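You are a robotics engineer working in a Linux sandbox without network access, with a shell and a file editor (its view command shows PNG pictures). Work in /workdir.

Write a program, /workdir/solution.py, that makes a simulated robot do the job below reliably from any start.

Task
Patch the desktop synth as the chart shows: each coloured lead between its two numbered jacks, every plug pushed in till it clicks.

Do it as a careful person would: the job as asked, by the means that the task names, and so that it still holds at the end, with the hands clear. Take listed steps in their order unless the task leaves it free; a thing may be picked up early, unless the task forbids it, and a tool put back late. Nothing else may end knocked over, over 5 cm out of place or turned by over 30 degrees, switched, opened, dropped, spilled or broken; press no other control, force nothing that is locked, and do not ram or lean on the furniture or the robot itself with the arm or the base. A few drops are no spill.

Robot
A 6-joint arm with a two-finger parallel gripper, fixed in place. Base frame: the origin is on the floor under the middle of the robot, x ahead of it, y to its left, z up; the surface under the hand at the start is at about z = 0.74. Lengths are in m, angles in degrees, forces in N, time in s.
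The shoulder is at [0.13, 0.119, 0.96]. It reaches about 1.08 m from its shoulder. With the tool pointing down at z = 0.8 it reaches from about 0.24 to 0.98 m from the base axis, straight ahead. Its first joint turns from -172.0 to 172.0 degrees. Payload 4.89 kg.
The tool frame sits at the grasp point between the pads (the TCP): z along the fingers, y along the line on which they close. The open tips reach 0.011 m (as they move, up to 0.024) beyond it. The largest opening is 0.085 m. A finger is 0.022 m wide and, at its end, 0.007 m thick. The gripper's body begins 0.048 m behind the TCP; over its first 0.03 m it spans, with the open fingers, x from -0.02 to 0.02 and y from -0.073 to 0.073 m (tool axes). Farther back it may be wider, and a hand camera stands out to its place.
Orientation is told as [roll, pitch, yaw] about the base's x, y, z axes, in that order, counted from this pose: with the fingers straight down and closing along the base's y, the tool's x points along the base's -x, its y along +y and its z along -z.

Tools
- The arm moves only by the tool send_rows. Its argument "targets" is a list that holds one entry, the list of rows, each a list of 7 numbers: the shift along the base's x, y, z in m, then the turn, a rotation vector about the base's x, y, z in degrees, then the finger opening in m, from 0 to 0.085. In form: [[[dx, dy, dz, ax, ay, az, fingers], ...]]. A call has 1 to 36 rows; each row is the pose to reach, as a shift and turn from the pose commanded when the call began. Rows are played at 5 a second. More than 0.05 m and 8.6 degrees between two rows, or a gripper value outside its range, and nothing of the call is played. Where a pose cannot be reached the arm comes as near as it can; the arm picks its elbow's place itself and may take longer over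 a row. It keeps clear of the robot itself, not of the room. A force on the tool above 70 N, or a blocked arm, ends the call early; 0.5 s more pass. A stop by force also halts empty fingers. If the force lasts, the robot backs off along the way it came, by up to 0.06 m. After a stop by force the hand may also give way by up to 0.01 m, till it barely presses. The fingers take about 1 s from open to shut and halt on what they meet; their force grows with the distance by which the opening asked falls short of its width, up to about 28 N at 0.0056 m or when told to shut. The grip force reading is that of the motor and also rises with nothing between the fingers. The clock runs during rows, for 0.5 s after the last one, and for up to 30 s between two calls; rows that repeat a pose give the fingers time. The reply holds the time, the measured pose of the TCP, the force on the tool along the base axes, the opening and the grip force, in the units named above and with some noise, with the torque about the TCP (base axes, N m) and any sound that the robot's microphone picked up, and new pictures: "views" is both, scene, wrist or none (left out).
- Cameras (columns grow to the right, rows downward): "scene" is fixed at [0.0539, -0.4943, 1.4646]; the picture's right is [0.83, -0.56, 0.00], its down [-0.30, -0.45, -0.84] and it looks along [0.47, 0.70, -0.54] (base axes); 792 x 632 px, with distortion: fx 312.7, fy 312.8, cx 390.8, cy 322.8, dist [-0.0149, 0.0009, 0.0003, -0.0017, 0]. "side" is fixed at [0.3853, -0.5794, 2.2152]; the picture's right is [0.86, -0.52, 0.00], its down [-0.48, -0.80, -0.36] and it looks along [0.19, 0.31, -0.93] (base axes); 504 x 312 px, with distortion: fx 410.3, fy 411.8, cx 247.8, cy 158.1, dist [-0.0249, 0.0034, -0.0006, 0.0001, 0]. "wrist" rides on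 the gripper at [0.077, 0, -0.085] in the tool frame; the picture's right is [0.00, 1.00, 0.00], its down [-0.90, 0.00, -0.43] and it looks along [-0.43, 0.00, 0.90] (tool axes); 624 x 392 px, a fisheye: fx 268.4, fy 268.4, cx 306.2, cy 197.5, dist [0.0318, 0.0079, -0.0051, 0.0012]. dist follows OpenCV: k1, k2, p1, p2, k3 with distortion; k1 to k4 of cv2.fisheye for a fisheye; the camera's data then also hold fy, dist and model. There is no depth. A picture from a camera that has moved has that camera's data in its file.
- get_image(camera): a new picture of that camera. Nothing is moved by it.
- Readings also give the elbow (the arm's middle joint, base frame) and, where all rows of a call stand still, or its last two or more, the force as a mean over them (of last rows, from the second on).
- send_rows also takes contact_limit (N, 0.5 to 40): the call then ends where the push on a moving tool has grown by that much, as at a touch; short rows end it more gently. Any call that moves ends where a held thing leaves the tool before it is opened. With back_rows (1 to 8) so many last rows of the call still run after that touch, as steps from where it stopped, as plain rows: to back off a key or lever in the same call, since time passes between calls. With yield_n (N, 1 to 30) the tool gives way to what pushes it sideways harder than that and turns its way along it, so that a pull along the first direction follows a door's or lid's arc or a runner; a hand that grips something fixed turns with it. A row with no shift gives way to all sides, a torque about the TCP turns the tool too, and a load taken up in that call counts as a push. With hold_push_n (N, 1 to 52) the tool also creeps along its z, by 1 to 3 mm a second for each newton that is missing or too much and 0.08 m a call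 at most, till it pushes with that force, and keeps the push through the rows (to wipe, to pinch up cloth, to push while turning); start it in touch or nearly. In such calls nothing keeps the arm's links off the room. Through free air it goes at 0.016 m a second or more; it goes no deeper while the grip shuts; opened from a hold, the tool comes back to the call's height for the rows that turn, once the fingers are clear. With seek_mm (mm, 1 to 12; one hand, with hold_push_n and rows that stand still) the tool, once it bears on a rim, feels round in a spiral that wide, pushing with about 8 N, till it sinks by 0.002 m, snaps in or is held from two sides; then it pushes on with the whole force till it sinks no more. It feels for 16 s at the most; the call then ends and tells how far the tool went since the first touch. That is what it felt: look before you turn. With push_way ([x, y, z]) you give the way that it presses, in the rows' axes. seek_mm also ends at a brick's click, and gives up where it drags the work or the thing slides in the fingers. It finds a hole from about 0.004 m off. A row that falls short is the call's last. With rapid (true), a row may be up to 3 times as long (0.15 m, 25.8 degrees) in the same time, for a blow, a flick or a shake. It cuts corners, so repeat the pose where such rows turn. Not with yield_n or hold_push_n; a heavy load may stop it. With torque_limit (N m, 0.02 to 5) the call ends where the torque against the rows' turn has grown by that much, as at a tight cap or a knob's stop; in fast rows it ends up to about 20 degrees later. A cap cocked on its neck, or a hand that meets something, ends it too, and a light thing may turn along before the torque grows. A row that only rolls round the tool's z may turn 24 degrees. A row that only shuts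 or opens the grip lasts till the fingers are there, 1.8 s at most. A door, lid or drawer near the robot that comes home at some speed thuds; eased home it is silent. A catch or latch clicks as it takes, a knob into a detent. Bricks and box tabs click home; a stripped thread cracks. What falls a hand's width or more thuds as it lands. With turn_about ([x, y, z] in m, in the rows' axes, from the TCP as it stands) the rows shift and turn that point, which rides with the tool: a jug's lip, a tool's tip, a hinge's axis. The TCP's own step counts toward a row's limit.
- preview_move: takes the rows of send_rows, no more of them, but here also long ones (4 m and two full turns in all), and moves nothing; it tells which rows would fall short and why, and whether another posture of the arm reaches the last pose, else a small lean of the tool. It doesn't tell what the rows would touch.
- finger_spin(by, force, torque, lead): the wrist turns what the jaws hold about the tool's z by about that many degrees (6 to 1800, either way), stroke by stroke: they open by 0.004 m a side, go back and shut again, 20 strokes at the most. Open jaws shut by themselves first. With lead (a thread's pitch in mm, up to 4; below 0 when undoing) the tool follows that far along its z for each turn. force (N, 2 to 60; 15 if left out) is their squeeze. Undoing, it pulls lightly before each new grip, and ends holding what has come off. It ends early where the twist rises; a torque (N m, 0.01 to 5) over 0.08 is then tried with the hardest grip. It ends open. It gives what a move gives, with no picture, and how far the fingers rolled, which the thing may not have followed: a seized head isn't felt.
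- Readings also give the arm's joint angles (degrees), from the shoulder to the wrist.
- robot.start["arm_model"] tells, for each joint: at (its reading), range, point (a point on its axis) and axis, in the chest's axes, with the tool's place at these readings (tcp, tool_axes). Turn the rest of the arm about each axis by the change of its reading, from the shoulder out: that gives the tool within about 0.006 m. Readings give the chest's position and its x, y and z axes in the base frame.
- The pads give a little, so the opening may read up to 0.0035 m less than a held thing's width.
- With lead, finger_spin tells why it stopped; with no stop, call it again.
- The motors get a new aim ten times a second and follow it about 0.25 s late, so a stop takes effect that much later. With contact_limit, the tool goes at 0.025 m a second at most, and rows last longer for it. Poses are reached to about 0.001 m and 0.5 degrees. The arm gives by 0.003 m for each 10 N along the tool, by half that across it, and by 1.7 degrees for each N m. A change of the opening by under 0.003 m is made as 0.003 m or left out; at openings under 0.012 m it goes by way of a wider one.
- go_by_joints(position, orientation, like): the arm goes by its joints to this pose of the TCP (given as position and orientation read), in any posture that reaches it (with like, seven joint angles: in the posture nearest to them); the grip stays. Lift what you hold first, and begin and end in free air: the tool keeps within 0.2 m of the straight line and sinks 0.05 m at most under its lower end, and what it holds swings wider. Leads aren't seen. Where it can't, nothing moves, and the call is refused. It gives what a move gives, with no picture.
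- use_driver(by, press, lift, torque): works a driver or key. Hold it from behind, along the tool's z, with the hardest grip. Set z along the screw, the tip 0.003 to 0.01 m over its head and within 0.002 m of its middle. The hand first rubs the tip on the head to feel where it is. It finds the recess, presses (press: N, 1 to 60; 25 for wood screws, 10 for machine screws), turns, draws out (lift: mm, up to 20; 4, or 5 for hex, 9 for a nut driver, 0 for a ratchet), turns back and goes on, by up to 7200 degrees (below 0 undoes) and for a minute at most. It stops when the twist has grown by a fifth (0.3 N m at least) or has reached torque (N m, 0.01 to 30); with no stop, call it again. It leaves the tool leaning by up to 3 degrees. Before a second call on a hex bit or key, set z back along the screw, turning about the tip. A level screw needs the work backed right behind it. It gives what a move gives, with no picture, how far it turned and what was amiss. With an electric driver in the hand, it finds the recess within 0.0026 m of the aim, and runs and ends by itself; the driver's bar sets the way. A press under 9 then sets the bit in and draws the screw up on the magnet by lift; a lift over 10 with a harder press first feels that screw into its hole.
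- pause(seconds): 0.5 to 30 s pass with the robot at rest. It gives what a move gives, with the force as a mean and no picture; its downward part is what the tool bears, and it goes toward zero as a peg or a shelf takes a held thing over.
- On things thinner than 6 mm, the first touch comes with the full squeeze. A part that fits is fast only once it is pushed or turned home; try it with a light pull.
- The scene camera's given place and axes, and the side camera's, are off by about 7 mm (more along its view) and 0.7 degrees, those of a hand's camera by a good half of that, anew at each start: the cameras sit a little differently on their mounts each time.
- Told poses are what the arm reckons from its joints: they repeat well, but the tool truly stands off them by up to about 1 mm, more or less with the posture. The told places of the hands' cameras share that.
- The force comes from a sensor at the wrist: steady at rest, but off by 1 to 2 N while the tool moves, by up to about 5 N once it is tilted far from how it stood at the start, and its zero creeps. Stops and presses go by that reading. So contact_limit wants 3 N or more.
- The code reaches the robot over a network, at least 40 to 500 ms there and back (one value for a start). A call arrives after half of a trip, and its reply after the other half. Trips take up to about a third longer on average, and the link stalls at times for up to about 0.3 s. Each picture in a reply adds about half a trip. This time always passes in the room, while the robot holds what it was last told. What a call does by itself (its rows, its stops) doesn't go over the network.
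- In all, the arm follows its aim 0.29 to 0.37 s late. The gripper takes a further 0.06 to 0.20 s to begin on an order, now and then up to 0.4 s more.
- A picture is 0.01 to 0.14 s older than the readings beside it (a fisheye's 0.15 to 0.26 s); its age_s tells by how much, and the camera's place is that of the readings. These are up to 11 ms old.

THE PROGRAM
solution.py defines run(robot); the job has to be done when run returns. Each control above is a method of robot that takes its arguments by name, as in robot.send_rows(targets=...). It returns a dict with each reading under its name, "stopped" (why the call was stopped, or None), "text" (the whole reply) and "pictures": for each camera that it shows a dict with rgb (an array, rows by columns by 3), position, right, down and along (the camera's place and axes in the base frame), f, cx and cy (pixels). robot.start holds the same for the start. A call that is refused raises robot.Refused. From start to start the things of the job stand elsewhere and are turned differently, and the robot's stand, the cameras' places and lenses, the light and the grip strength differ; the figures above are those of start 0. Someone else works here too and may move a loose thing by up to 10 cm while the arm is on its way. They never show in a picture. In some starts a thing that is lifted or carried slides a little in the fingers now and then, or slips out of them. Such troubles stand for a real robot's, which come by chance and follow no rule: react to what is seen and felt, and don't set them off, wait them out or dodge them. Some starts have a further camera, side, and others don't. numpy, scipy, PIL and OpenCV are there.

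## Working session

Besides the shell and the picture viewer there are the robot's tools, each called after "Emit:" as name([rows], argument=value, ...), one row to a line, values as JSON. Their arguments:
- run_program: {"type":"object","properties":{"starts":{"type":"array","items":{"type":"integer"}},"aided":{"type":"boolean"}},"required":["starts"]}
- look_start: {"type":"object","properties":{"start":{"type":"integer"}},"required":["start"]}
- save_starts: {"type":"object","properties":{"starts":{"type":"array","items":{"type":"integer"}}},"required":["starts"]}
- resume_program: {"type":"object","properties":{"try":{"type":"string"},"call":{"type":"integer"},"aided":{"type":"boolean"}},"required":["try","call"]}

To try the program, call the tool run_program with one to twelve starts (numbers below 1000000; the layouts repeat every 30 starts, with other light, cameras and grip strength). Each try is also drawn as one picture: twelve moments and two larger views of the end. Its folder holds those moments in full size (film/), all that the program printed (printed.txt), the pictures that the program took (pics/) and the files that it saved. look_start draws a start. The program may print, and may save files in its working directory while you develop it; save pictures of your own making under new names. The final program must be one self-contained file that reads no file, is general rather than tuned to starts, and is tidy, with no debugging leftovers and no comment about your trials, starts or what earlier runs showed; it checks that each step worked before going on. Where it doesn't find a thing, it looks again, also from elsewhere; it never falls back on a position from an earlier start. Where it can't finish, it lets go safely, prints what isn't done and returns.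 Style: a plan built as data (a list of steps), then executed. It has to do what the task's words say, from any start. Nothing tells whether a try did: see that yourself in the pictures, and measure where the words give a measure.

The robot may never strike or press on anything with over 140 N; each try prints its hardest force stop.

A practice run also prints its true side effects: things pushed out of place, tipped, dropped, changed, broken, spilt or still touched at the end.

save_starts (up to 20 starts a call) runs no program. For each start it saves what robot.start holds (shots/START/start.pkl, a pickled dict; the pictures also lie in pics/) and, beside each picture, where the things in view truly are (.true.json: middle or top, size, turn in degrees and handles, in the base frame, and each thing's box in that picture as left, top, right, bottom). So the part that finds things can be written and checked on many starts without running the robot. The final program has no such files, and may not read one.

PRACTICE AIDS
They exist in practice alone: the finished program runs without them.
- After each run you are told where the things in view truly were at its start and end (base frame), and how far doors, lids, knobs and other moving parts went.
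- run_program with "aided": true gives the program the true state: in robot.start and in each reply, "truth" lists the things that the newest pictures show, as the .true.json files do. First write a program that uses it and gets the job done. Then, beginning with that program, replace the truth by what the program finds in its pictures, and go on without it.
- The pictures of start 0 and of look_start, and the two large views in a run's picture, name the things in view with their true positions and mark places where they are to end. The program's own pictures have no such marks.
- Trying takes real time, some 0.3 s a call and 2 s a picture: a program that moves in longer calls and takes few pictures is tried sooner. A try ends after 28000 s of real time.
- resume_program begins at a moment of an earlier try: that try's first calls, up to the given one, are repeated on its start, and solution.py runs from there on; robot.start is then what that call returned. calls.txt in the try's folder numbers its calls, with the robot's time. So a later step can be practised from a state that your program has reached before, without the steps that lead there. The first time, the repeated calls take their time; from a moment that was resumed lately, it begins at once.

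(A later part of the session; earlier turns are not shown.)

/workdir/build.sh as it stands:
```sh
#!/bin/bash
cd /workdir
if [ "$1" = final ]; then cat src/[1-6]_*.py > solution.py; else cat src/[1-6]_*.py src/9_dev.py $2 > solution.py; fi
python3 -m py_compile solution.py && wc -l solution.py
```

```bash
cd /workdir && cat src/6_job.py
```

```text
# ---------------------------------------------------------------- the steps

PANEL_VIEWS = [(-0.060, 0.0, 0.14, 0, 15, 0), (-0.065, -0.12, 0.07, 22, 18, 15),
               (-0.042, 0.0, 0.05, 0, 10, 0), (-0.056, 0.12, 0.07, -22, 12, -15)]
CHART_VIEWS = [(0.20, 0.28, 0.20, 0, 54), (0.20, 0.20, 0.24, 0, 48), (0.14, 0.34, 0.26, 0, 50)]
LOOKOUTS = [(0.21, 0.36), (0.21, -0.32), (0.21, 0.0), (0.06, 0.38), (0.03, 0.0), (0.06, -0.35),
            (-0.11, 0.33), (-0.11, 0.0), (-0.11, -0.30)]
HOVERS = [(0, 0, 0.08), (0.02, 0.05, 0.18), (-0.02, -0.05, 0.18)]
GRASPS = sorted(product((10, 13, 16, 20, 25), (0, 4, -4, 8, -8)),
                key=lambda lean: 0.7 * lean[0] + 1.2 * abs(lean[1]))  # tilt, roll
FRONT_H, TRAVEL_H, HANG_H = 0.06, 0.125, 0.36
LANDING_U, LANDING_V = -0.075, 0.30
JAM_FORCE = 19


@dataclass
class Hold:
    """How the hand sits on the plug that it holds."""
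    tilt: float = TILT
    above: float = 0.0

    @property
    def ahead(self):
        """A hand that leans far back holds with the pads' heels, so it grips farther forward."""
        return 0.0004 * (self.tilt - TILT)


class Job:
    """What is known of the bench, and the steps that can be taken there."""

    def __init__(self, robot):
        self.arm = Arm(robot)
        self.first_views = [View(picture) for picture in robot.start["pictures"].values()]
        self.fix = np.zeros(6)
        self.synth = None
        self.chart = {}
        self.hold = Hold()
        self.seated = {}  # jack: colour
        self.clicked = set()
        self.astray = set()  # leads whose free plug can't be picked up
        self.expected = {}  # colour: where on the bench its free plug should lie
        self.lookout = LOOKOUTS[0]
        self.picks = []
        self.layings = Counter()

    # Moving about

    def look(self, *way, **options):
        self.arm.move(*way, rest=2, views="wrist", **options)
        return View(self.arm.reply["pictures"]["wrist"], self.fix)

    def over(self, goal):
        """The way to a pose that passes over the synth and the leads."""
        ends = (self.arm.aim, goal)
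        change = np.abs(goal - self.arm.aim)
        if max(change[:2]) < 0.015 and change[3] < 20:
            return [goal]
        level = BENCH_Z - BENCH_H + TRAVEL_H
        if self.synth:
            in_front = all(self.synth.local(end[:3])[0] < -0.06 for end in ends)
            level = self.synth.origin[2] + (FRONT_H if in_front else TRAVEL_H)
        return [np.r_[end[:2], level, end[3:]] for end in ends if end[2] < level - 0.005] + [goal]

    def carry(self, *way, **options):
        arrived = self.arm.move(*way, **options)
        if not self.arm.holds_plug:
            raise Setback("the plug has left the fingers")
        return arrived

    def clearance(self, pose):
        """How far the hand keeps from all that stands higher than its fingertips."""
        points = self.synth.local(pose[:3] + HAND @ hand_axes(pose).T)
        plugs = [((-0.04, 0), (jack_v(jack) - RADIUS, jack_v(jack) + RADIUS), RADIUS)
                 for jack in self.seated]
        room = [np.linalg.norm(points - points.clip((us[0], vs[0], -1), (us[1], vs[1], h)), axis=1)
                for us, vs, h in OBSTACLES + plugs if h > self.synth.local(pose[:3])[2]]
        return np.min(room)

    def touch_down(self, pose):
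        """Lower the fingertips to what lies under a pose, and tell the height of that."""
        arm = self.arm
        arm.move(*self.over(shifted(pose, 0.05 * UP)))
        if arm.move(shifted(pose, 0.007 * UP), step=0.012, contact_limit=8):
            arm.move(shifted(pose, -0.008 * UP), step=0.0015, contact_limit=4)
        touch = arm.pose
        arm.move(np.r_[touch[:2], touch[2] + 0.0005, pose[3:]])
        return touch[2] + min(HAND @ hand_axes(touch)[2])

    def withdraw(self, opening):
        """Open the fingers and draw them up off what they held."""
        self.arm.grip(opening)
        self.arm.move(shifted(self.arm.aim, 0.03 * hand_axes(self.arm.aim)[:, 2]), step=0.015)

    # Getting to know the bench

    def find_synth(self):
        views = list(self.first_views)
        for yaw in (None, -20, -60, -20, 20, 60):
            if yaw is not None:
                high = np.r_[0.5 * direction(yaw)[:2], BENCH_Z + 0.38, yaw, 0, 0]
                views.append(self.look(*self.over(high)))
            guess, score = guess_synth(views)
            if score > 2.5 and self.measure_synth(guess):
                return
        raise Setback("the synth was not found")

    def measure_synth(self, guess):
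        """Fix the synth's place and the camera's mount by the jacks, and the height by touch."""
        views = [self.look(*self.over(guess.pose(*PANEL_VIEWS[0])), opening=0.085)]
        synth = spot_synth(views[0], guess)
        if synth is None:
            return False
        views += [self.look(synth.pose(*pose)) for pose in PANEL_VIEWS[1:]]
        found = calibrate(views, synth)
        if found is None:
            return False
        self.fix, self.synth = found
        self.arm.move(self.synth.pose(-0.09, 0.0, 0.08), opening=OPEN)
        for v in (-0.2, -0.3):
            height = self.touch_down(self.synth.pose(-0.09, v, BENCH_H + RADIUS)) - BENCH_H
            if abs(height - self.synth.origin[2]) < 0.007:
                self.fix, self.synth = calibrate(views, self.synth, height) or found
                break
        return True

    def read_chart(self):
        for pose in CHART_VIEWS:
            self.chart = read_dots(self.look(*self.over(self.synth.pose(*pose))), self.synth)
            if self.chart:
                return
        raise Setback("the chart could not be read")

    # Picking up a plug

    def grasp_for(self, plug):
        """The best hand pose for picking up a plug and how awkward it is, or None."""
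        for rank, (tilt, roll) in enumerate(GRASPS):
            pose = unwound(np.r_[plug.place + Hold(tilt).ahead * plug.axis, plug.yaw, tilt, roll])
            if slack(pose) > 0.009 and self.clearance(pose) > 0.004:
                return pose, rank
        return None

    def plugs_in(self, view, colour):
        """The loose plugs of a colour in a picture that the hand can take."""
        barrels = [self.synth.point(-0.014, jack_v(jack), 0) for jack in self.seated]

        def in_a_jack(plug):
            ray = plug.place + RADIUS * plug.axis - view.place
            return any(np.linalg.norm(np.cross(barrel - view.place, ray)) < 0.016 * np.linalg.norm(ray)
                       for barrel in barrels)

        return [plug for plug in Sighting(view, colour).loose_plugs(self.synth)
                if plug.match > 0.75 and not in_a_jack(plug) and self.grasp_for(plug)]

    def search(self, colour, side):
        """Look over the bench for a plug; best is the one away from the side for the other."""
        def cost(plug):
            tried = sum(np.linalg.norm(plug.place - place) < 0.01 for place in self.picks)
            return (self.grasp_for(plug)[1] + 20 * tried + 30 * max(0.9 - plug.match, 0)
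                    + 50 * side * plug.place @ self.synth.left)

        first = self.expected.pop(colour, self.lookout)
        others = sorted(set(LOOKOUTS) - {first}, key=lambda spot: np.hypot(*np.subtract(spot, first)))
        if first == self.lookout:
            others.sort(key=lambda spot: spot not in LOOKOUTS[:2])
        for u, v in [first] + others:
            pose = self.synth.pose(min(u + 0.04, 0.25), np.clip(v, -0.36, 0.40), TRAVEL_H, 0, 0)
            plugs = self.plugs_in(self.look(*self.over(pose), opening=OPEN), colour)
            if plugs:
                if (u, v) in LOOKOUTS[:2]:
                    self.lookout = (u, v)
                return min(plugs, key=cost)
        self.astray.add(colour)
        raise Setback(f"no {colour} plug lies where it can be picked up")

    def look_closer(self, colour, plug):
        """See a plug anew from just above it."""
        grasp, _ = self.grasp_for(plug)
        for shift in HOVERS:
            view = self.look(*self.over(shifted(grasp, turn("z", plug.yaw) @ shift)))
            for seen in self.plugs_in(view, colour):
                if np.linalg.norm(seen.place - plug.place) < 0.02:
                    return seen
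        self.picks.append(plug.place)
        raise Setback(f"the {colour} plug is no longer where it was")

    def pick(self, colour, side=0):
        plug = self.look_closer(colour, self.search(colour, side))
        self.expected[colour] = tuple(self.synth.local(plug.place)[:2])
        self.picks.append(plug.place)
        if sum(np.linalg.norm(plug.place - place) < 0.02 for place in self.picks) > 2:
            self.astray.add(colour)
        grasp, _ = self.grasp_for(plug)
        rise = self.touch_down(grasp) + RADIUS - plug.place[2]
        if rise > 0.012:
            raise Setback(f"something is in the way of the {colour} plug")
        self.arm.grip(SHUT)
        if not self.arm.holds_plug:
            self.withdraw(OPEN)
            raise Setback(f"the fingers missed the {colour} plug")
        self.hold = Hold(grasp[4], self.arm.pose[2] - plug.place[2] - np.clip(rise, -0.002, 0.002))
        self.carry(shifted(self.arm.aim, 0.025 * UP), step=0.015)

    # Bringing a lead to the panel

    def best_way(self, colour, taken):
        """The jack to begin with, and the side of it on which the other plug is to be laid."""
        def merit(way):
            jack, side = way
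            v = jack_v(jack) + 0.19 * side
            reach = slack(self.synth.pose(-0.10, v, BENCH_H + RADIUS, 60 * side))
            crowded = any(abs(jack_v(other) - v) < 0.07 for other in taken)
            crossed = (jack == min(self.chart[colour])) == (side > 0)
            return (min(reach, 0.035) - 0.05 * crowded - 0.008 * crossed + 0.004 * side
                    - (not -0.31 < v < 0.41) - 0.02 * self.layings[colour, jack, side])

        return max(product(self.chart[colour], (-1, 1)), key=merit)

    def lay_out(self, colour, jack, side):
        """Hang the lead from the hand, and lay its free plug on the bench beside a jack."""
        self.layings[colour, jack, side] += 1
        self.astray.discard(colour)
        synth, tilt, heading = self.synth, self.hold.tilt, -60 * side
        u, v, _ = synth.local(self.arm.aim[:3])
        height = HANG_H
        if u > BOARD_U[0] and abs(v) < SYNTH_V[1]:
            height += 0.09
        elif u > BOARD_U[0]:
            v = np.sign(v) * np.clip(abs(v), 0.30, 0.43)
        land = jack_v(jack) + side * (LANDING_V - 0.06)
        self.carry(synth.pose(max(u - 0.12, LANDING_U), v, height, 0, tilt), step=0.03, ease=5)
        self.carry(synth.pose(LANDING_U, v, height, heading / 2, tilt),
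                   synth.pose(LANDING_U, land, HANG_H, heading, tilt), ease=5)
        self.carry(synth.pose(LANDING_U, land, 0.29, heading, tilt), step=0.02, ease=2)
        self.carry(synth.pose(LANDING_U, land - side * 0.02, 0.24, heading, tilt), step=0.007)
        arc = [synth.pose(LANDING_U, land - side * (LANDING_V - 0.06) * np.sin(angle),
                          FRONT_H + 0.185 * np.cos(angle), heading, tilt)
               for angle in np.radians([25, 45, 65, 90])]
        self.carry(*arc, step=0.025, ease=3)
        self.expected[colour] = (-0.11, jack_v(jack) + 0.19 * side)

    # Plugging in

    def seat_pose(self, jack):
        """The hand's pose with the held plug home in a jack, rolled as far as the reach asks."""
        poses = [self.synth.pose(self.hold.ahead - COLLAR, jack_v(jack), self.hold.above,
                                 0, self.hold.tilt, roll) for roll in range(-24, 25, 3)]
        return max(poses, key=lambda pose: min(slack(self.backed(pose, PIN + 0.016)), 0.01)
                   - 1e-5 * abs(pose[5]))

    def backed(self, pose, length):
        return shifted(pose, -length * self.synth.inward)

    def short_of(self, seat):
        return (seat - self.arm.pose)[:3] @ self.synth.inward

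    def insert(self, colour, jack):
        seat = self.seat_pose(jack)
        self.carry(*self.over(shifted(self.backed(seat, PIN + 0.025), 0.04 * UP)), step=0.03)
        for miss in (0, -0.006, 0.006):
            if self.find_hole(shifted(seat, miss * UP)):
                break
        else:
            raise Setback(f"the {colour} plug does not find jack {jack}")
        self.seated[jack] = colour
        self.push_home(jack, self.in_line(seat))

    def find_hole(self, seat):
        """Bring the pin to the panel and feel for the hole; tell whether it has gone in."""
        self.carry(shifted(self.backed(seat, PIN + 0.016), 0.008 * UP),
                   self.backed(seat, PIN + 0.009), step=0.015, rest=2)
        if self.carry(self.backed(seat, PIN - 0.013), step=0.0015, contact_limit=9):
            return True
        self.carry(self.backed(np.r_[self.arm.aim[:3], seat[3:]], 0.002))
        self.carry(self.arm.aim, rest=5, hold_push_n=8, seek_mm=4, push_way=list(self.synth.inward))
        if self.short_of(seat) < PIN - 0.009:
            return True
        self.carry(self.backed(self.arm.aim, 0.012), step=0.006)
        return False

    def in_line(self, seat):
        """The seat's pose, moved in line with the hole that the pin has found."""
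        pose, inward = self.arm.pose, self.synth.inward
        axis = hand_axes(pose) @ hand_axes(seat).T @ inward
        miss = pose[:3] + (self.short_of(seat) + COLLAR) * axis - seat[:3]
        return shifted(seat, miss - (miss @ inward) * inward)

    def push_home(self, jack, seat):
        """Push the held plug till it clicks or jams, and let go of it."""
        arm, clicks, inward = self.arm, self.arm.clicks, self.synth.inward
        for beyond in (0.004, 0.007, 0.010):
            free = self.carry(self.backed(seat, -beyond), step=0.0022, rest=2, contact_limit=24)
            if arm.clicks > clicks:
                self.clicked.add(jack)
            if jack in self.clicked or not free or -inward @ arm.reply["wrist_force"] > JAM_FORCE:
                break
        arm.move(self.backed(arm.aim, (arm.aim - arm.pose)[:3] @ inward))
        self.withdraw(AJAR)

    def inspect(self, colour, jack):
        """How far a plug stands out from its seat, or None if the jack has no such plug."""
        front = 0.008 if colour == "white" else 0.028  # white does not show against the panel
        for aside in (0, 0.05, -0.05):
            view = self.look(*self.over(self.synth.pose(0.017, jack_v(jack) + aside, TRAVEL_H, 0, 0)))
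            gap, match = Sighting(view, colour, front).seated_plug(self.synth, jack)
            if match > 0.7:
                return gap
        return None

    def regrip(self, colour, jack, gap):
        """Take hold of a plug that sticks in its jack, and tell the hand's pose with it home."""
        self.hold = Hold()
        seat = self.seat_pose(jack)
        pose = self.backed(seat, max(gap, 0) + 0.001)
        self.arm.move(*self.over(shifted(pose, 0.04 * hand_axes(pose)[:, 2])), opening=AJAR, rest=2)
        if self.arm.move(pose, step=0.012, rest=1, contact_limit=8):
            self.arm.grip(SHUT)
        if not self.arm.holds_plug:
            self.withdraw(AJAR)
            raise Setback(f"the {colour} plug in jack {jack} could not be gripped")
        return self.backed(seat, 0.001)

    def confirm(self, colour, jack):
        """See that a plug is home; if it isn't, or hasn't clicked, take it anew and push again."""
        for retries in (3, 2, 1, 0):
            gap = self.inspect(colour, jack)
            if gap is None:
                self.forget(jack)
                raise Setback(f"the {colour} plug is not in jack {jack}")
            if jack in self.clicked and gap < 0.005:
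                return
            self.clicked.discard(jack)
            if retries:
                seat = self.regrip(colour, jack, gap)
                self.carry(self.backed(seat, max(gap, 0.012)), step=0.003)
                self.push_home(jack, seat)
        self.unplug(colour, jack)
        raise Setback(f"the {colour} plug does not click in jack {jack}")

    def forget(self, jack):
        self.clicked.discard(jack)
        self.expected[self.seated.pop(jack)] = (-0.11, jack_v(jack))

    def unplug(self, colour, jack):
        seat = self.regrip(colour, jack, self.inspect(colour, jack) or 0)
        self.clicked.discard(jack)
        if not self.carry(self.backed(seat, PIN + 0.02), step=0.003, contact_limit=30):
            self.withdraw(AJAR)
            raise Setback(f"the {colour} plug does not come out of jack {jack}")
        self.forget(jack)
        self.carry(shifted(self.arm.aim, 0.025 * UP), step=0.015)

    # Letting go

    def let_go(self, colour):
        """Lay what the hand still holds on a free spot before the panel, and open the fingers."""
        u, v, _ = self.synth.local(self.arm.pose[:3])
        if self.arm.holds_something:
            def merit(pose):
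                there = self.synth.local(pose[:3])[1]
                free = min([abs(there - jack_v(jack)) for jack in self.seated] + [0.06])
                return min(slack(pose), 0.03) + free - 0.05 * abs(there - v)

            spot = max((self.synth.pose(-0.11, there, BENCH_H + RADIUS, heading, self.hold.tilt)
                        for there in np.clip(v + np.linspace(-0.12, 0.12, 9), -0.36, 0.40)
                        for heading in (0, -50, 50)), key=merit)
            self.touch_down(leant(spot))
            u, v, _ = self.synth.local(spot[:3])
        if self.arm.opening == SHUT:
            self.expected[colour] = (u - 0.03, v)
            self.withdraw(AJAR)

    def stand_clear(self):
        self.arm.move(*self.over(self.synth.pose(-0.05, 0, 0.3)), opening=OPEN)


# ---------------------------------------------------------------- the plan

SETBACKS = 10  # for each lead, before it is left as it is


def lead_steps(job, colour, taken):
    """The steps that bring a lead from where it is now into its two jacks."""
    jacks = job.chart[colour]
    filled = [jack for jack in jacks if jack in job.seated]
    steps = [(Job.confirm, colour, jack) for jack in filled if jack not in job.clicked]
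    if not filled or len(filled) == 1 and colour in job.astray:
        first, side = job.best_way(colour, taken - set(jacks))
        steps = [(Job.unplug, colour, filled[0]) if filled else (Job.pick, colour, side),
                 (Job.lay_out, colour, first, side),
                 (Job.insert, colour, first),
                 (Job.confirm, colour, first)]
        filled = [first]
    for jack in set(jacks) - set(filled):
        steps += [(Job.pick, colour), (Job.insert, colour, jack), (Job.confirm, colour, jack)]
    return steps


def make_plan(job, colours):
    """The steps that are left: these leads in the chart's order, then a check of every plug."""
    plan, taken = [], set(job.seated)
    for colour in colours:
        plan += lead_steps(job, colour, taken)
        taken |= set(job.chart[colour])
    return plan + [(Job.confirm, colour, jack) for colour in colours for jack in job.chart[colour]]


def patch(job):
    """Carry out the plan, and make it anew after each setback."""
    setbacks = Counter()
    plan = make_plan(job, list(job.chart))
    while plan:
        action, colour, *details = plan.pop(0)
        try:
            action(job, colour, *details)
        except (Setback, job.arm.robot.Refused) as trouble:
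            print(f"Setback: {trouble}.")
            setbacks[colour] += 1
            job.let_go(colour)
            plan = make_plan(job, [name for name in job.chart if setbacks[name] < SETBACKS])


def run(robot):
    job = Job(robot)
    try:
        job.find_synth()
        job.read_chart()
        patch(job)
    except (Setback, robot.Refused) as trouble:
        print(f"Not done: {trouble}.")
    if job.synth:
        job.stand_clear()
    for colour, jacks in job.chart.items():
        for jack in set(jacks) - job.clicked:
            print(f"Not done: the {colour} plug is not home in jack {jack}.")
```

```bash
cd /workdir && cat src/3_view.py src/4_plugs.py src/5_chart.py; cat src/9_dev.py fault.py
```

```text
# ---------------------------------------------------------------- pictures

class View:
    """A picture with its camera model; `fix` is a shift and turn that mend the camera's mount."""

    def __init__(self, picture, fix=np.zeros(6)):
        self.rgb = picture["rgb"]
        self.fisheye = picture.get("model") == "fisheye"
        self.dist = np.asarray(picture["dist"], float)
        self.focal = np.array([picture["f"], picture["fy"]])
        self.middle = np.array([picture["cx"], picture["cy"]])
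        self.told_place = np.asarray(picture["position"], float)
        told = np.stack([picture["right"], picture["down"], picture["along"]], 1)
        self.told_axes = Rotation.from_matrix(told).as_matrix()
        self.mend(fix)

    def mend(self, fix):
        self.place = self.told_place + self.told_axes @ fix[:3]
        self.axes = self.told_axes @ Rotation.from_rotvec(fix[3:]).as_matrix()
        return self

    def project(self, points):
        local, k = (np.asarray(points, float) - self.place) @ self.axes, self.dist
        radius = np.hypot(local[..., 0], local[..., 1]) + 1e-12
        angle = np.arctan2(radius, local[..., 2])
        if self.fisheye:
            q = angle * angle
            bent = angle * (1 + q * (k[0] + q * (k[1] + q * (k[2] + q * k[3]))))
        else:
            slope = np.tan(np.minimum(angle, 1.2))
            q = slope * slope
            bent = slope * (1 + q * (k[0] + q * (k[1] + q * k[4])))
        return local[..., :2] * (bent / radius)[..., None] * self.focal + self.middle

    def onto(self, pixels, point, normal):
        """Where the rays of the wrist camera's pixels meet a plane."""
        flat, k = (np.asarray(pixels, float) - self.middle) / self.focal, self.dist
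        angle = radius = np.hypot(flat[..., 0], flat[..., 1]) + 1e-12
        for _ in range(6):
            q = angle * angle
            angle = radius / (1 + q * (k[0] + q * (k[1] + q * (k[2] + q * k[3]))))
        rays = np.concatenate([flat * (np.sin(angle) / radius)[..., None],
                               np.cos(angle)[..., None]], -1) @ self.axes.T
        return self.place + rays * ((point - self.place) @ normal / (rays @ normal))[..., None]

    def sample(self, points, image=None, how=cv2.INTER_LINEAR):
        pixels = self.project(points).astype(np.float32)
        return cv2.remap(self.rgb if image is None else image, pixels[..., 0], pixels[..., 1], how)

    def clear(self):
        """The part of the picture that neither the lens's rim nor the hand hides."""
        row, column = np.indices(self.rgb.shape[:2]) - self.middle[::-1, None, None]
        hidden = (row > 20) | (np.hypot(row, column) > 1.14 * self.focal[0])
        return np.uint8(~(hidden & self.fisheye))


def grid(origin, across, down, across_range, down_range, size):
    a, b = np.meshgrid(np.arange(*across_range, size), np.arange(*down_range, size))
    return origin + a[..., None] * across + b[..., None] * down


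def peaks(score, least, apart):
    """The local maxima of a map, to a fraction of a cell."""
    tops = (score >= cv2.dilate(score, np.ones((apart, apart), np.uint8))) & (score > least)
    y, x = np.nonzero(tops[1:-1, 1:-1])
    y, x = y + 1, x + 1

    def offset(before, after):
        return 0.5 * (before - after) / np.minimum(before - 2 * score[y, x] + after, -1e-9)

    return np.stack([x + offset(score[y, x - 1], score[y, x + 1]),
                     y + offset(score[y - 1, x], score[y + 1, x])], 1)


def ring_score(image, size, rings, blur):
    """How well the surroundings of each cell correlate with a pattern of rings."""
    outer = rings[-1][0]
    line = np.arange(-int(outer / size), int(outer / size) + 1) * size
    radius = np.hypot(*np.meshgrid(line, line))
    pattern = np.full(radius.shape, rings[-1][1], np.float32)
    for edge, value in rings[::-1]:
        pattern += (value - pattern) * np.clip((edge - radius) / size + 0.5, 0, 1)
    pattern = cv2.GaussianBlur(pattern, (0, 0), blur / size)
    weight = (radius <= outer).astype(np.float32) / (radius <= outer).sum()
    pattern -= (pattern * weight).sum()
    mean, square = cv2.filter2D(image, -1, weight), cv2.filter2D(image * image, -1, weight)
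    spread = (np.maximum(square - mean * mean, 0) + 4) * (pattern * pattern * weight).sum()
    return cv2.filter2D(image, -1, pattern * weight) / np.sqrt(spread)


def find_row(points, along, pitch, slack):
    """The ends of a row of JACKS evenly spaced points, or None."""
    best, ends = 0.72 * JACKS, None
    share = np.linspace(0, 1, JACKS)[:, None]
    for first in points:
        length = np.linalg.norm(points - first, axis=1)
        fits = np.abs(length / (JACKS - 1) / pitch - 1) < slack
        for last in points[fits & ((points - first) @ along > 0.96 * length)]:
            row = first + share * (last - first)
            miss = np.linalg.norm(row[:, None] - points, axis=2).min(1) / pitch
            score = np.clip(1 - (miss / 0.15) ** 2, 0, 1).sum()
            if score > best:
                best, ends = score, (first, last)
    return ends


# ---------------------------------------------------------------- the synth

class Synth:
    """The synth's frame in the robot's."""

    def __init__(self, origin, yaw):
        self.origin, self.yaw, self.axes = np.array(origin, float), yaw, turn("z", yaw)
        self.inward, self.left = self.axes[:, 0], self.axes[:, 1]

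    def point(self, u, v, h):
        return self.origin + self.axes @ [u, v, h]

    def local(self, points):
        return (points - self.origin) @ self.axes

    def pose(self, u, v, h, heading=0.0, tilt=TILT, roll=0.0):
        return np.r_[self.point(u, v, h), self.yaw + heading, tilt, roll]

    def jacks(self):
        return self.origin + jack_v(np.arange(1, JACKS + 1))[:, None] * self.left

    def ground(self, points):
        """The height of what lies under each point."""
        u, v, _ = np.moveaxis(self.local(points), -1, 0)
        over = [(us[0] < u) & (u < us[1]) & (vs[0] < v) & (v < vs[1])
                for us, vs in ((SYNTH_U, SYNTH_V), (BOARD_U, BOARD_V))]
        return self.origin[2] + np.select(over, [TOP_H, BOARD_H], BENCH_H)

    def shows(self, point, eye):
        """Whether a point can be seen past the synth."""
        ray = np.linspace(point, eye, 40)
        return bool(np.all(ray[:, 2] > self.ground(ray)))


def jack_v(jack):
    return ((JACKS + 1) / 2 - jack) * PITCH


def guess_synth(views):
    """The likeliest place of the synth and its score: the top is a long dark strip on the bench."""
    size, reach = 0.008, 1.2
    top = grid((BENCH_Z - BENCH_H + TOP_H) * UP, direction(0), direction(90),
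               (-reach, reach), (-reach, reach), size)
    layers = []
    for view in views:
        red = np.log(cv2.GaussianBlur(view.rgb[..., 0].astype(np.float32), (0, 0), 1.0) + 12)
        rays = top - view.place
        seen = view.sample(top, view.clear(), cv2.INTER_NEAREST) * (
            rays @ view.axes[:, 2] > 0.42 * np.linalg.norm(rays, axis=-1))
        red = view.sample(top, red)
        layers.append(np.dstack([red * seen, red * red * seen, seen]).astype(np.float32))

    def patch(layer, wide, long, du, dv):
        total, square, share = np.roll(layer[wide, long], (-dv, -du), (0, 1)).transpose(2, 0, 1)
        mean = total / np.maximum(share, 1e-3)
        return mean, np.sqrt(np.maximum(square / np.maximum(share, 1e-3) - mean ** 2, 0)), share

    us, vs, guesses = np.arange(0.2, 1.0, size), np.arange(-0.85, 0.85, size), []
    for yaw in range(-180, 180, 3):
        axes = turn("z", yaw)[:2, :2]
        warp = np.c_[axes, (axes @ [us[0], vs[0]] + reach) / size]
        votes = 0
        for layer in layers:
            turned = cv2.warpAffine(layer, warp, (len(us), len(vs)),
                                    flags=cv2.INTER_LINEAR | cv2.WARP_INVERSE_MAP)
            boxes = {box: cv2.blur(turned, box) for box in ((9, 11), (3, 11), (9, 3))}
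            score = 0
            for dv in (-22, -11, 0, 11, 22):
                dark, spread, share = patch(boxes, 9, 11, 0, dv)
                behind, _, behind_share = patch(boxes, 3, 11, 8, dv)
                before, _, before_share = patch(boxes, 3, 11, -9, dv)
                contrast = np.minimum(behind, before + 0.3) - dark - spread * (dv != 0) - 0.2
                score += share * np.minimum(behind_share, before_share) * contrast.clip(-0.4, 0.8)
                if abs(dv) == 22:
                    beyond, _, beyond_share = patch(boxes, 9, 3, 0, 32 * np.sign(dv))
                    score += share * beyond_share * (beyond - dark - spread - 0.2).clip(-0.4, 0.6)
            votes += np.maximum(score, 0)
        votes[np.abs(vs) > 0.55] = votes[:, :12] = votes[:, -12:] = 0
        row, column = np.unravel_index(np.argmax(votes), votes.shape)
        origin = np.r_[axes @ [us[column] - 0.043, vs[row]], BENCH_Z - BENCH_H]
        guesses.append((Synth(origin, yaw), votes[row, column]))
    return max(guesses, key=lambda guess: guess[1])


def jack_marks(view, origin, left, reach, least):
    """The pixels at which things like jacks show on the panel's plane."""
    size = 0.0007
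    half = (JACKS * PITCH / 2 + reach, 0.015 + reach)
    points = grid(origin, left, UP, (-half[0], half[0]), (-half[1], half[1]), size)
    image = view.sample(points, view.rgb[..., :2].astype(np.float32).mean(2), cv2.INTER_CUBIC)
    spots = peaks(ring_score(image, size, JACK_RINGS, 0.0008), least, 15) * size
    return view.project(points[0, 0] + spots[:, :1] * left + spots[:, 1:] * UP)


def spot_synth(view, guess):
    """The synth's place from its row of jacks in one picture, or None."""
    marks = [jack_marks(view, guess.point(u, 0, 0), guess.left, 0.07, 0.5)
             for u in np.linspace(-0.036, 0.036, 5)]
    ends = find_row(view.onto(np.concatenate(marks), guess.origin, UP), -guess.left, PITCH, 0.2)
    if ends is None:
        return None
    first, last = ends
    scale = PITCH * (JACKS - 1) / np.linalg.norm(first - last)
    origin = view.place + scale * ((first + last) / 2 - view.place)
    return Synth(origin, wrap(bearing(first - last) - 90, guess.yaw))


def match_jacks(view, synth, reach):
    """The indices of the jacks that show within reach of their places, and their pixels."""
    marks = jack_marks(view, synth.origin, synth.left, reach, 0.6)
    if not len(marks):
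        return np.zeros(0, int), marks
    points = view.onto(marks, synth.origin, synth.inward)
    miss = np.linalg.norm(synth.jacks()[:, None] - points, axis=2)
    found = miss.min(1) < reach
    return np.nonzero(found)[0], marks[miss.argmin(1)[found]]


def calibrate(views, synth, height=None):
    """The wrist camera's mount and the synth's place that fit the jacks in all views, or None.

    `height` is that of the jacks, where it has been felt.
    """
    state = np.r_[np.zeros(6), synth.origin, np.radians(synth.yaw), np.zeros(3 * len(views))]

    def errors(state):
        jacks = Synth(state[6:9], np.degrees(state[9])).jacks()
        pixels = [(view.mend(state[:6]).project(jacks[which] + play) - marks).ravel() / 0.2
                  for view, (which, marks), play in zip(views, seen, state[10:].reshape(-1, 3))]
        felt = [] if height is None else [(state[8] - height) / 0.0002]
        return np.r_[(*pixels, felt, state[:3] / 0.004, state[3:6] / 0.007, state[10:] / 0.0002)]

    for reach in (0.014, 0.004):
        seen = [match_jacks(view.mend(state[:6]), synth, reach) for view in views]
        fit = least_squares(errors, state, loss="soft_l1", f_scale=2, x_scale=0.001)
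        state = fit.x
        synth = Synth(state[6:9], np.degrees(state[9]))
    if min(len(which) for which, _ in seen) < 3 or np.median(np.abs(fit.fun)) > 1.5:
        return None
    return state[:6], synth


# ---------------------------------------------------------------- the plugs

@dataclass
class Plug:
    place: np.ndarray  # the spot on its axis where it is to be held
    yaw: float  # the way its pin points
    match: float = 0.0

    @property
    def axis(self):
        return direction(self.yaw)


def log_colours(rgb):
    """Each pixel's red and blue against its green, and its brightness, as logarithms."""
    logs = np.log(cv2.GaussianBlur(rgb.astype(np.float32), (0, 0), 0.7) + 6)
    return np.dstack([logs[..., 0] - logs[..., 1], logs[..., 2] - logs[..., 1], logs.mean(2)])


def tint(view, colour):
    """How much each pixel has of a lead's colour, from 0 for the bench's wood to about 1."""
    logs, clear = log_colours(view.rgb), view.clear()
    lit, wood = logs[(logs[..., 2] > 3.5) & (clear > 0)], np.array([*WOOD, 0.0])
    for share in (0.5, 0.35, 0.25):
        apart = np.hypot(*((lit - wood)[:, :2] * [1.5, 1]).T)
        wood = np.median(lit[apart <= np.quantile(apart, share)], axis=0)
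    logs, hue = logs - wood, np.array(HUES[colour])
    along = logs[..., :2] @ hue / (hue @ hue)
    across = logs[..., :2] @ [-hue[1], hue[0]] / np.linalg.norm(hue)
    leeway = 0.12 + 0.3 * np.linalg.norm(hue) * along.clip(0, 2)
    pure = np.exp(-(across / leeway) ** 4) * ((logs[..., 2] + 2.0) / 0.5).clip(0, 1)
    if colour == "white":
        pure *= (3 - along).clip(0, 1) * ((logs[..., 2] + 0.7) / 0.4).clip(0, 1)
    return np.float32(along.clip(0, 1.1) * pure * clear)


class Sighting:
    """One colour in one picture, to be compared with a plug's outline up to a place along it."""

    CELL = 0.001

    def __init__(self, view, colour, front=0.066):
        self.view, self.tint = view, tint(view, colour)
        self.parts = [(METAL_PROFILE, 0.8 * (colour == "white")), (BODY_PROFILE, 1.0)]
        self.along = np.arange(-0.030, front, self.CELL)[:, None]
        self.across = np.arange(-14, 15) * self.CELL

    def outline(self, plug):
        """What the tint round a plug should look like from the camera."""
        offset = plug.place - self.view.place
        distance = np.linalg.norm(np.cross(offset, plug.axis))
        pattern = np.zeros((len(self.along), len(self.across)), np.float32)
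        for profile, share in self.parts:
            places, radii = np.transpose(profile)
            discs = np.arange(places[0], places[-1] + 1e-6, self.CELL / 2)
            slant = np.maximum(np.abs(discs + offset @ plug.axis) / distance, 0.06)
            half = np.interp(discs, places, radii) ** 2 - ((self.along - discs) / slant) ** 2
            half = np.sqrt(half.max(1, keepdims=True).clip(0))
            inside = ((half - np.abs(self.across)) / self.CELL + 0.5).clip(0, 1) * (half > 0)
            pattern += (share - pattern) * inside
        pixel = np.linalg.norm(offset) / self.view.focal[0]
        pattern = cv2.GaussianBlur(pattern, (0, 0), 1.1 * pixel / self.CELL)
        return (pattern - pattern.mean()) / pattern.std()

    def match(self, plug, outline):
        """How well the picture shows that outline at a plug, up to 1."""
        side = np.cross(plug.axis, plug.place - self.view.place)
        side /= np.linalg.norm(side)
        seen = self.view.sample(
            plug.place + self.along[..., None] * plug.axis + self.across[:, None] * side, self.tint)
        return (seen * outline).mean() / np.sqrt(seen.var() + 0.003)

    def fit(self, plug, *ways):
        """Move a plug to its best match; each way is a small shift and a turn that it may make."""
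        def moved(steps):
            change = steps @ np.array(ways)
            return Plug(plug.place + change[:3], plug.yaw + change[3])

        outline, simplex = self.outline(plug), np.eye(len(ways) + 1)[:, 1:]
        best = minimize(lambda steps: -self.match(moved(steps), outline), simplex[0],
                        method="Nelder-Mead", options={"initial_simplex": simplex, "xatol": 0.04})
        return replace(moved(best.x), match=-best.fun)

    def cable(self, plug):
        """How plainly a cable runs on from a plug's back, from 0 to 1."""
        fan = direction(plug.yaw + 180 + np.arange(-50, 51.0), np.zeros(101)).T
        arcs = plug.place - 0.014 * plug.axis + np.arange(0.02, 0.055, 0.005)[:, None, None] * fan
        return min(np.median(self.view.sample(arcs, self.tint).max(1)) / 0.6, 1)

    def loose_plugs(self, synth):
        """The plugs that seem to lie on the bench, the board or the synth."""
        size = 0.002
        floor = grid(synth.origin, synth.inward, synth.left, BENCH_U, BENCH_V, size)
        floor[..., 2] = synth.ground(floor) + RADIUS
        near = np.linalg.norm(floor - self.view.place, axis=-1) < 0.45
        image = self.view.sample(floor, self.tint) * near
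        narrow, wide = (cv2.GaussianBlur(image, (0, 0), blur / size) for blur in (0.005, 0.012))
        column, row = peaks(narrow - wide, 0.08, 9).round().astype(int).T
        order = np.argsort((wide - narrow)[row, column])
        barrels = [spot for spot in floor[row, column][order] if synth.shows(spot, self.view.place)]
        plugs = []
        for barrel in barrels[:12]:
            tries = [Plug(barrel - 0.007 * direction(yaw), yaw) for yaw in range(0, 360, 12)]
            best = np.argmax([self.match(plug, self.outline(plug)) for plug in tries])
            fits = [self.fit(tries[k], [0.002, 0, 0, 0], [0, 0.002, 0, 0], [0, 0, 0, 4])
                    for k in (best, best - len(tries) // 2)]
            fits = [replace(plug, match=plug.match - 0.1 + 0.1 * self.cable(plug)) for plug in fits]
            plugs.append(max(fits, key=lambda plug: plug.match))
        return sorted(plugs, key=lambda plug: -plug.match)

    def seated_plug(self, synth, jack):
        """How far the plug in a jack stands out from its seat, and how well it shows."""
        seat = synth.point(-COLLAR, jack_v(jack), 0)
        tries = [Plug(seat - gap * synth.inward, synth.yaw) for gap in np.arange(0, 0.025, 0.003)]
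        best = max(tries, key=lambda plug: self.match(plug, self.outline(plug)))
        plug = self.fit(best, [*(0.001 * synth.inward), 0], [*(0.0005 * synth.left), 0])
        return (seat - plug.place) @ synth.inward, plug.match


# ---------------------------------------------------------------- the chart

def name_dot(logs):
    """The lead that a dot stands for, from its log colours against the strip's; None if black."""
    colour = min(HUES, key=lambda name: np.linalg.norm(logs[:2] + HUES["white"] - HUES[name]))
    return None if colour == "white" and logs[2] < -0.3 else colour


def read_dots(view, synth):
    """Each lead's two jacks by the chart's row of coloured dots; empty if it can't be read."""
    size = 0.001
    for yaw in synth.yaw + np.array(sorted(range(-24, 25, 2), key=abs)):
        sheet = view.sample(grid(synth.point(*CHART_ROW), direction(yaw - 90), direction(yaw, 75),
                                 (-0.3, 0.3), (-0.1, 0.1), size))
        score = np.max([ring_score(np.float32(layer), size, rings, size)
                        for layer in cv2.split(sheet) for rings in CHART_DOTS], axis=0)
        ends = find_row(peaks(score, 0.55, 11), np.array([1, 0]), CHART_PITCH / size, 0.35)
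        if ends is None:
            continue
        column, row = np.linspace(*ends, 2 * JACKS - 1).round().astype(int).T
        logs = cv2.blur(log_colours(sheet), (3, 3))[row, column]
        chart = {}
        for jack, dot in enumerate(logs[::2] - np.median(logs[1::2], axis=0), 1):
            chart.setdefault(name_dot(dot), []).append(jack)
        chart.pop(None, None)
        if len(chart) == len(HUES) and all(len(jacks) == 2 for jacks in chart.values()):
            return chart
    return {}




# ================================================================ development harness
import pickle, traceback, sys, time as _time
class _Proxy:
    def __init__(s, robot):
        s._r = robot; s.start = robot.start; s.Refused = robot.Refused; s.n = 0; s.log = open('log.txt', 'w'); s.job = None; s.colour = None; s.t = 0
        s.note(robot.start)
    def note(s, r):
        by = {}
        for t in r.get('truth') or []:
            by.setdefault(t['name'], {})[tuple(t['centre'])] = t
        s.now = {k: list(v.values()) for k, v in by.items()}
    def say(s, *a): print(*a, file=s.log, flush=True)
    def __getattr__(s, name):
        f = getattr(s._r, name)
        def call(**kw):
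            r = f(**kw); s.n += 1
            fr = sys._getframe(1); names = []
            while fr and fr.f_code.co_name not in ('run', 'patch'):
                if fr.f_code.co_name not in ('move', 'carry', '_w', 'look'): names.append(fr.f_code.co_name)
                fr = fr.f_back
            tag = '.'.join(names[::-1])
            s.note(r); j = s.job; sy = j.synth if j else None
            if 'position' in r:
                s.t = r['t']
                ro = Rotation.from_euler('xyz', r['orientation'], degrees=True); p = r['position'] + HOLD_DEPTH * ro.apply(-UP); e = ro.as_euler('ZXY', degrees=True)[[0, 2, 1]]
                q = sy.local(p) if sy else p
                held = ''
                for k, ts in s.now.items():
                    for t in ts:
                        if 'plug' in k and np.linalg.norm(t['centre'] - p) < 0.03 and r['width'] < 0.03:
                            rise = t['tilt'] - 90; yaw = t['yaw'] + 90
                            if abs(wrap(yaw - e[0])) > 90: yaw, rise = yaw + 180, -rise
                            hp = np.array(t['centre']) - (COLLAR - 0.003) * direction(yaw, rise)
                            held = f" {k.split()[0]} off {((hp - p) @ turn('z', e[0]) * 1000).round(1)} yaw {wrap(yaw - e[0]):.0f} rise {rise}"
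                opts = ','.join(k[:4] for k in kw if k not in ('targets', 'views'))
                s.say(s.n, f"t={r['t']}", tag, opts, (q * 1000).round(1), f"{wrap(e[0] - (sy.yaw if sy else 0)):.1f} {-e[1]:.1f} {e[2]:.1f}", 'F', np.round(np.array(r.get('mean force', r['wrist_force'])) @ (sy.axes if sy else np.eye(3)), 1), *(('T', (np.array(r['wrist_torque']) @ sy.axes).round(2)) if sy and ('insert' in tag or 'push' in tag or 'exp' in tag) else ()), 'w', r['width'],
                      ('STOP ' + r['stopped'][8:60]) if r['stopped'] else '', 'SHORT' if 'out of reach' in r['text'] else '', ('HEARD ' + str(r['heard'])) if r.get('heard') else '', held, 'PIC' if r.get('pictures') else '')
            if r.get('pictures'):
                pickle.dump(dict(r, tag=tag, fix=j.fix, synth=(sy.origin, sy.yaw) if sy else None, seated=dict(j.seated), colour=s.colour), open(f'{s.n:03d}.pkl', 'wb'))
            return r
        return call

_run, _init, _P = run, Job.__init__, []
def _new_init(self, robot):
    _init(self, robot); robot.job = self
Job.__init__ = _new_init
def _hook(cls, name, before=None, after=None):
    f = getattr(cls, name)
    def _w(self, *a, **k):
        if before: before(self, *a)
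        try: r = f(self, *a, **k)
        except Setback as e:
            if before: _P[0].say('!! SETBACK', e)
            raise
        if after: after(self, r, *a)
        return r
    setattr(cls, name, _w)
def _step(name):
    def b(self, *a):
        if a: _P[0].colour = a[0]
        _P[0].say('=====', name, *a)
    return b
for _n in ('pick', 'lay_out', 'insert', 'confirm', 'unplug', 'let_go'): _hook(Job, _n, _step(_n))
def _loc(sy, p): return f"{(sy.local(p.place) * 1000).round().astype(int)} {wrap(p.yaw - sy.yaw):.0f} m{p.match:.2f}"
def _true(colour):
    sy = _P[0].job.synth
    return [((sy.local(np.array(t['centre'])) * 1000).round().astype(int).tolist(), round(wrap(t['yaw'] + 90 - sy.yaw)), t['tilt'] - 90) for t in _P[0].now.get(colour + ' synth plug', [])]
_hook(Sighting, 'loose_plugs', after=lambda self, r, sy: _P[0].say('   seen', [_loc(sy, p) for p in r if p.match > 0.6][:5], 'TRUE', _true(_P[0].colour)))
_hook(Sighting, 'seated_plug', after=lambda self, r, sy, jack: _P[0].say('   gap', jack, round(r[0] * 1000, 1), round(r[1], 2), 'TRUE', [t for t in _true(_P[0].colour) if abs(t[0][1] - jack_v(jack) * 1000) < 10]))
_hook(Job, 'look_closer', after=lambda self, r, *a: _P[0].say('   take', _loc(self.synth, r), self.grasp_for(r)[0][4:]))
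_hook(Job, 'in_line', after=lambda self, r, seat: _P[0].say('   hole', ((r - seat)[:3] @ self.synth.axes * 1000).round(1), 'above', round(self.hold.above * 1000, 1)))
_hook(Job, 'read_chart', after=lambda self, r: _P[0].say('   chart', self.chart, 'synth', self.synth.origin.round(4), round(self.synth.yaw, 2), 'fix', self.fix.round(4)))
def run(robot):
    np.set_printoptions(suppress=True, linewidth=200)
    p = _Proxy(robot); _P.append(p)
    try:
        _run(p)
    except Exception:
        p.say(traceback.format_exc()); print(traceback.format_exc()[-300:])
    p.say('END', len(p.job.clicked), 't', p.t, 'cpu', round(_time.process_time()))

import zlib
_rng, _left = [], [4]
_getattr = _Proxy.__getattr__
def _faulty(s, name):
    call = _getattr(s, name)
    def _w(**kw):
        j = s.job
        if not _rng: _rng.append(np.random.default_rng(zlib.crc32(s.start['pictures']['wrist']['rgb'].tobytes()) + SEED))
        fr = sys._getframe(1); names = []
        while fr: names.append(fr.f_code.co_name); fr = fr.f_back
        rows = kw['targets'][0]
        if _left[0] and 'carry' in names and not {'find_hole', 'push_home', 'confirm'} & set(names) and _rng[0].random() < RATE * len(rows):
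            _left[0] -= 1
            k = _rng[0].integers(len(rows)); row = rows[k][:6]
            s.say('!! FAULT at row', k, 'of', len(rows))
            part = rows[:k + 1][:34]
            r = call(targets=[part + [part[-1][:6] + [0.03]]], views='none')
            r = call(targets=[[[0] * 6 + [0.03]] * 2 + [[0] * 6 + [0.0]]], views='none')
            r = call(targets=[[[0] * 6 + [0.0]] * 3], views='scene')
            return dict(r, stopped='injected: the held thing left the tool')
        return call(**kw)
    return _w
_Proxy.__getattr__ = _faulty
SEED, RATE = 0, 0.009
```

```bash
cd /workdir && ./build.sh final && cp solution.py v/final_a.py; ls v | head -50
```

```text
1058 solution.py
a.png
b.png
c.png
final_a.py
s0.png
s1.png
w0.png
w1.png
w2.png
```

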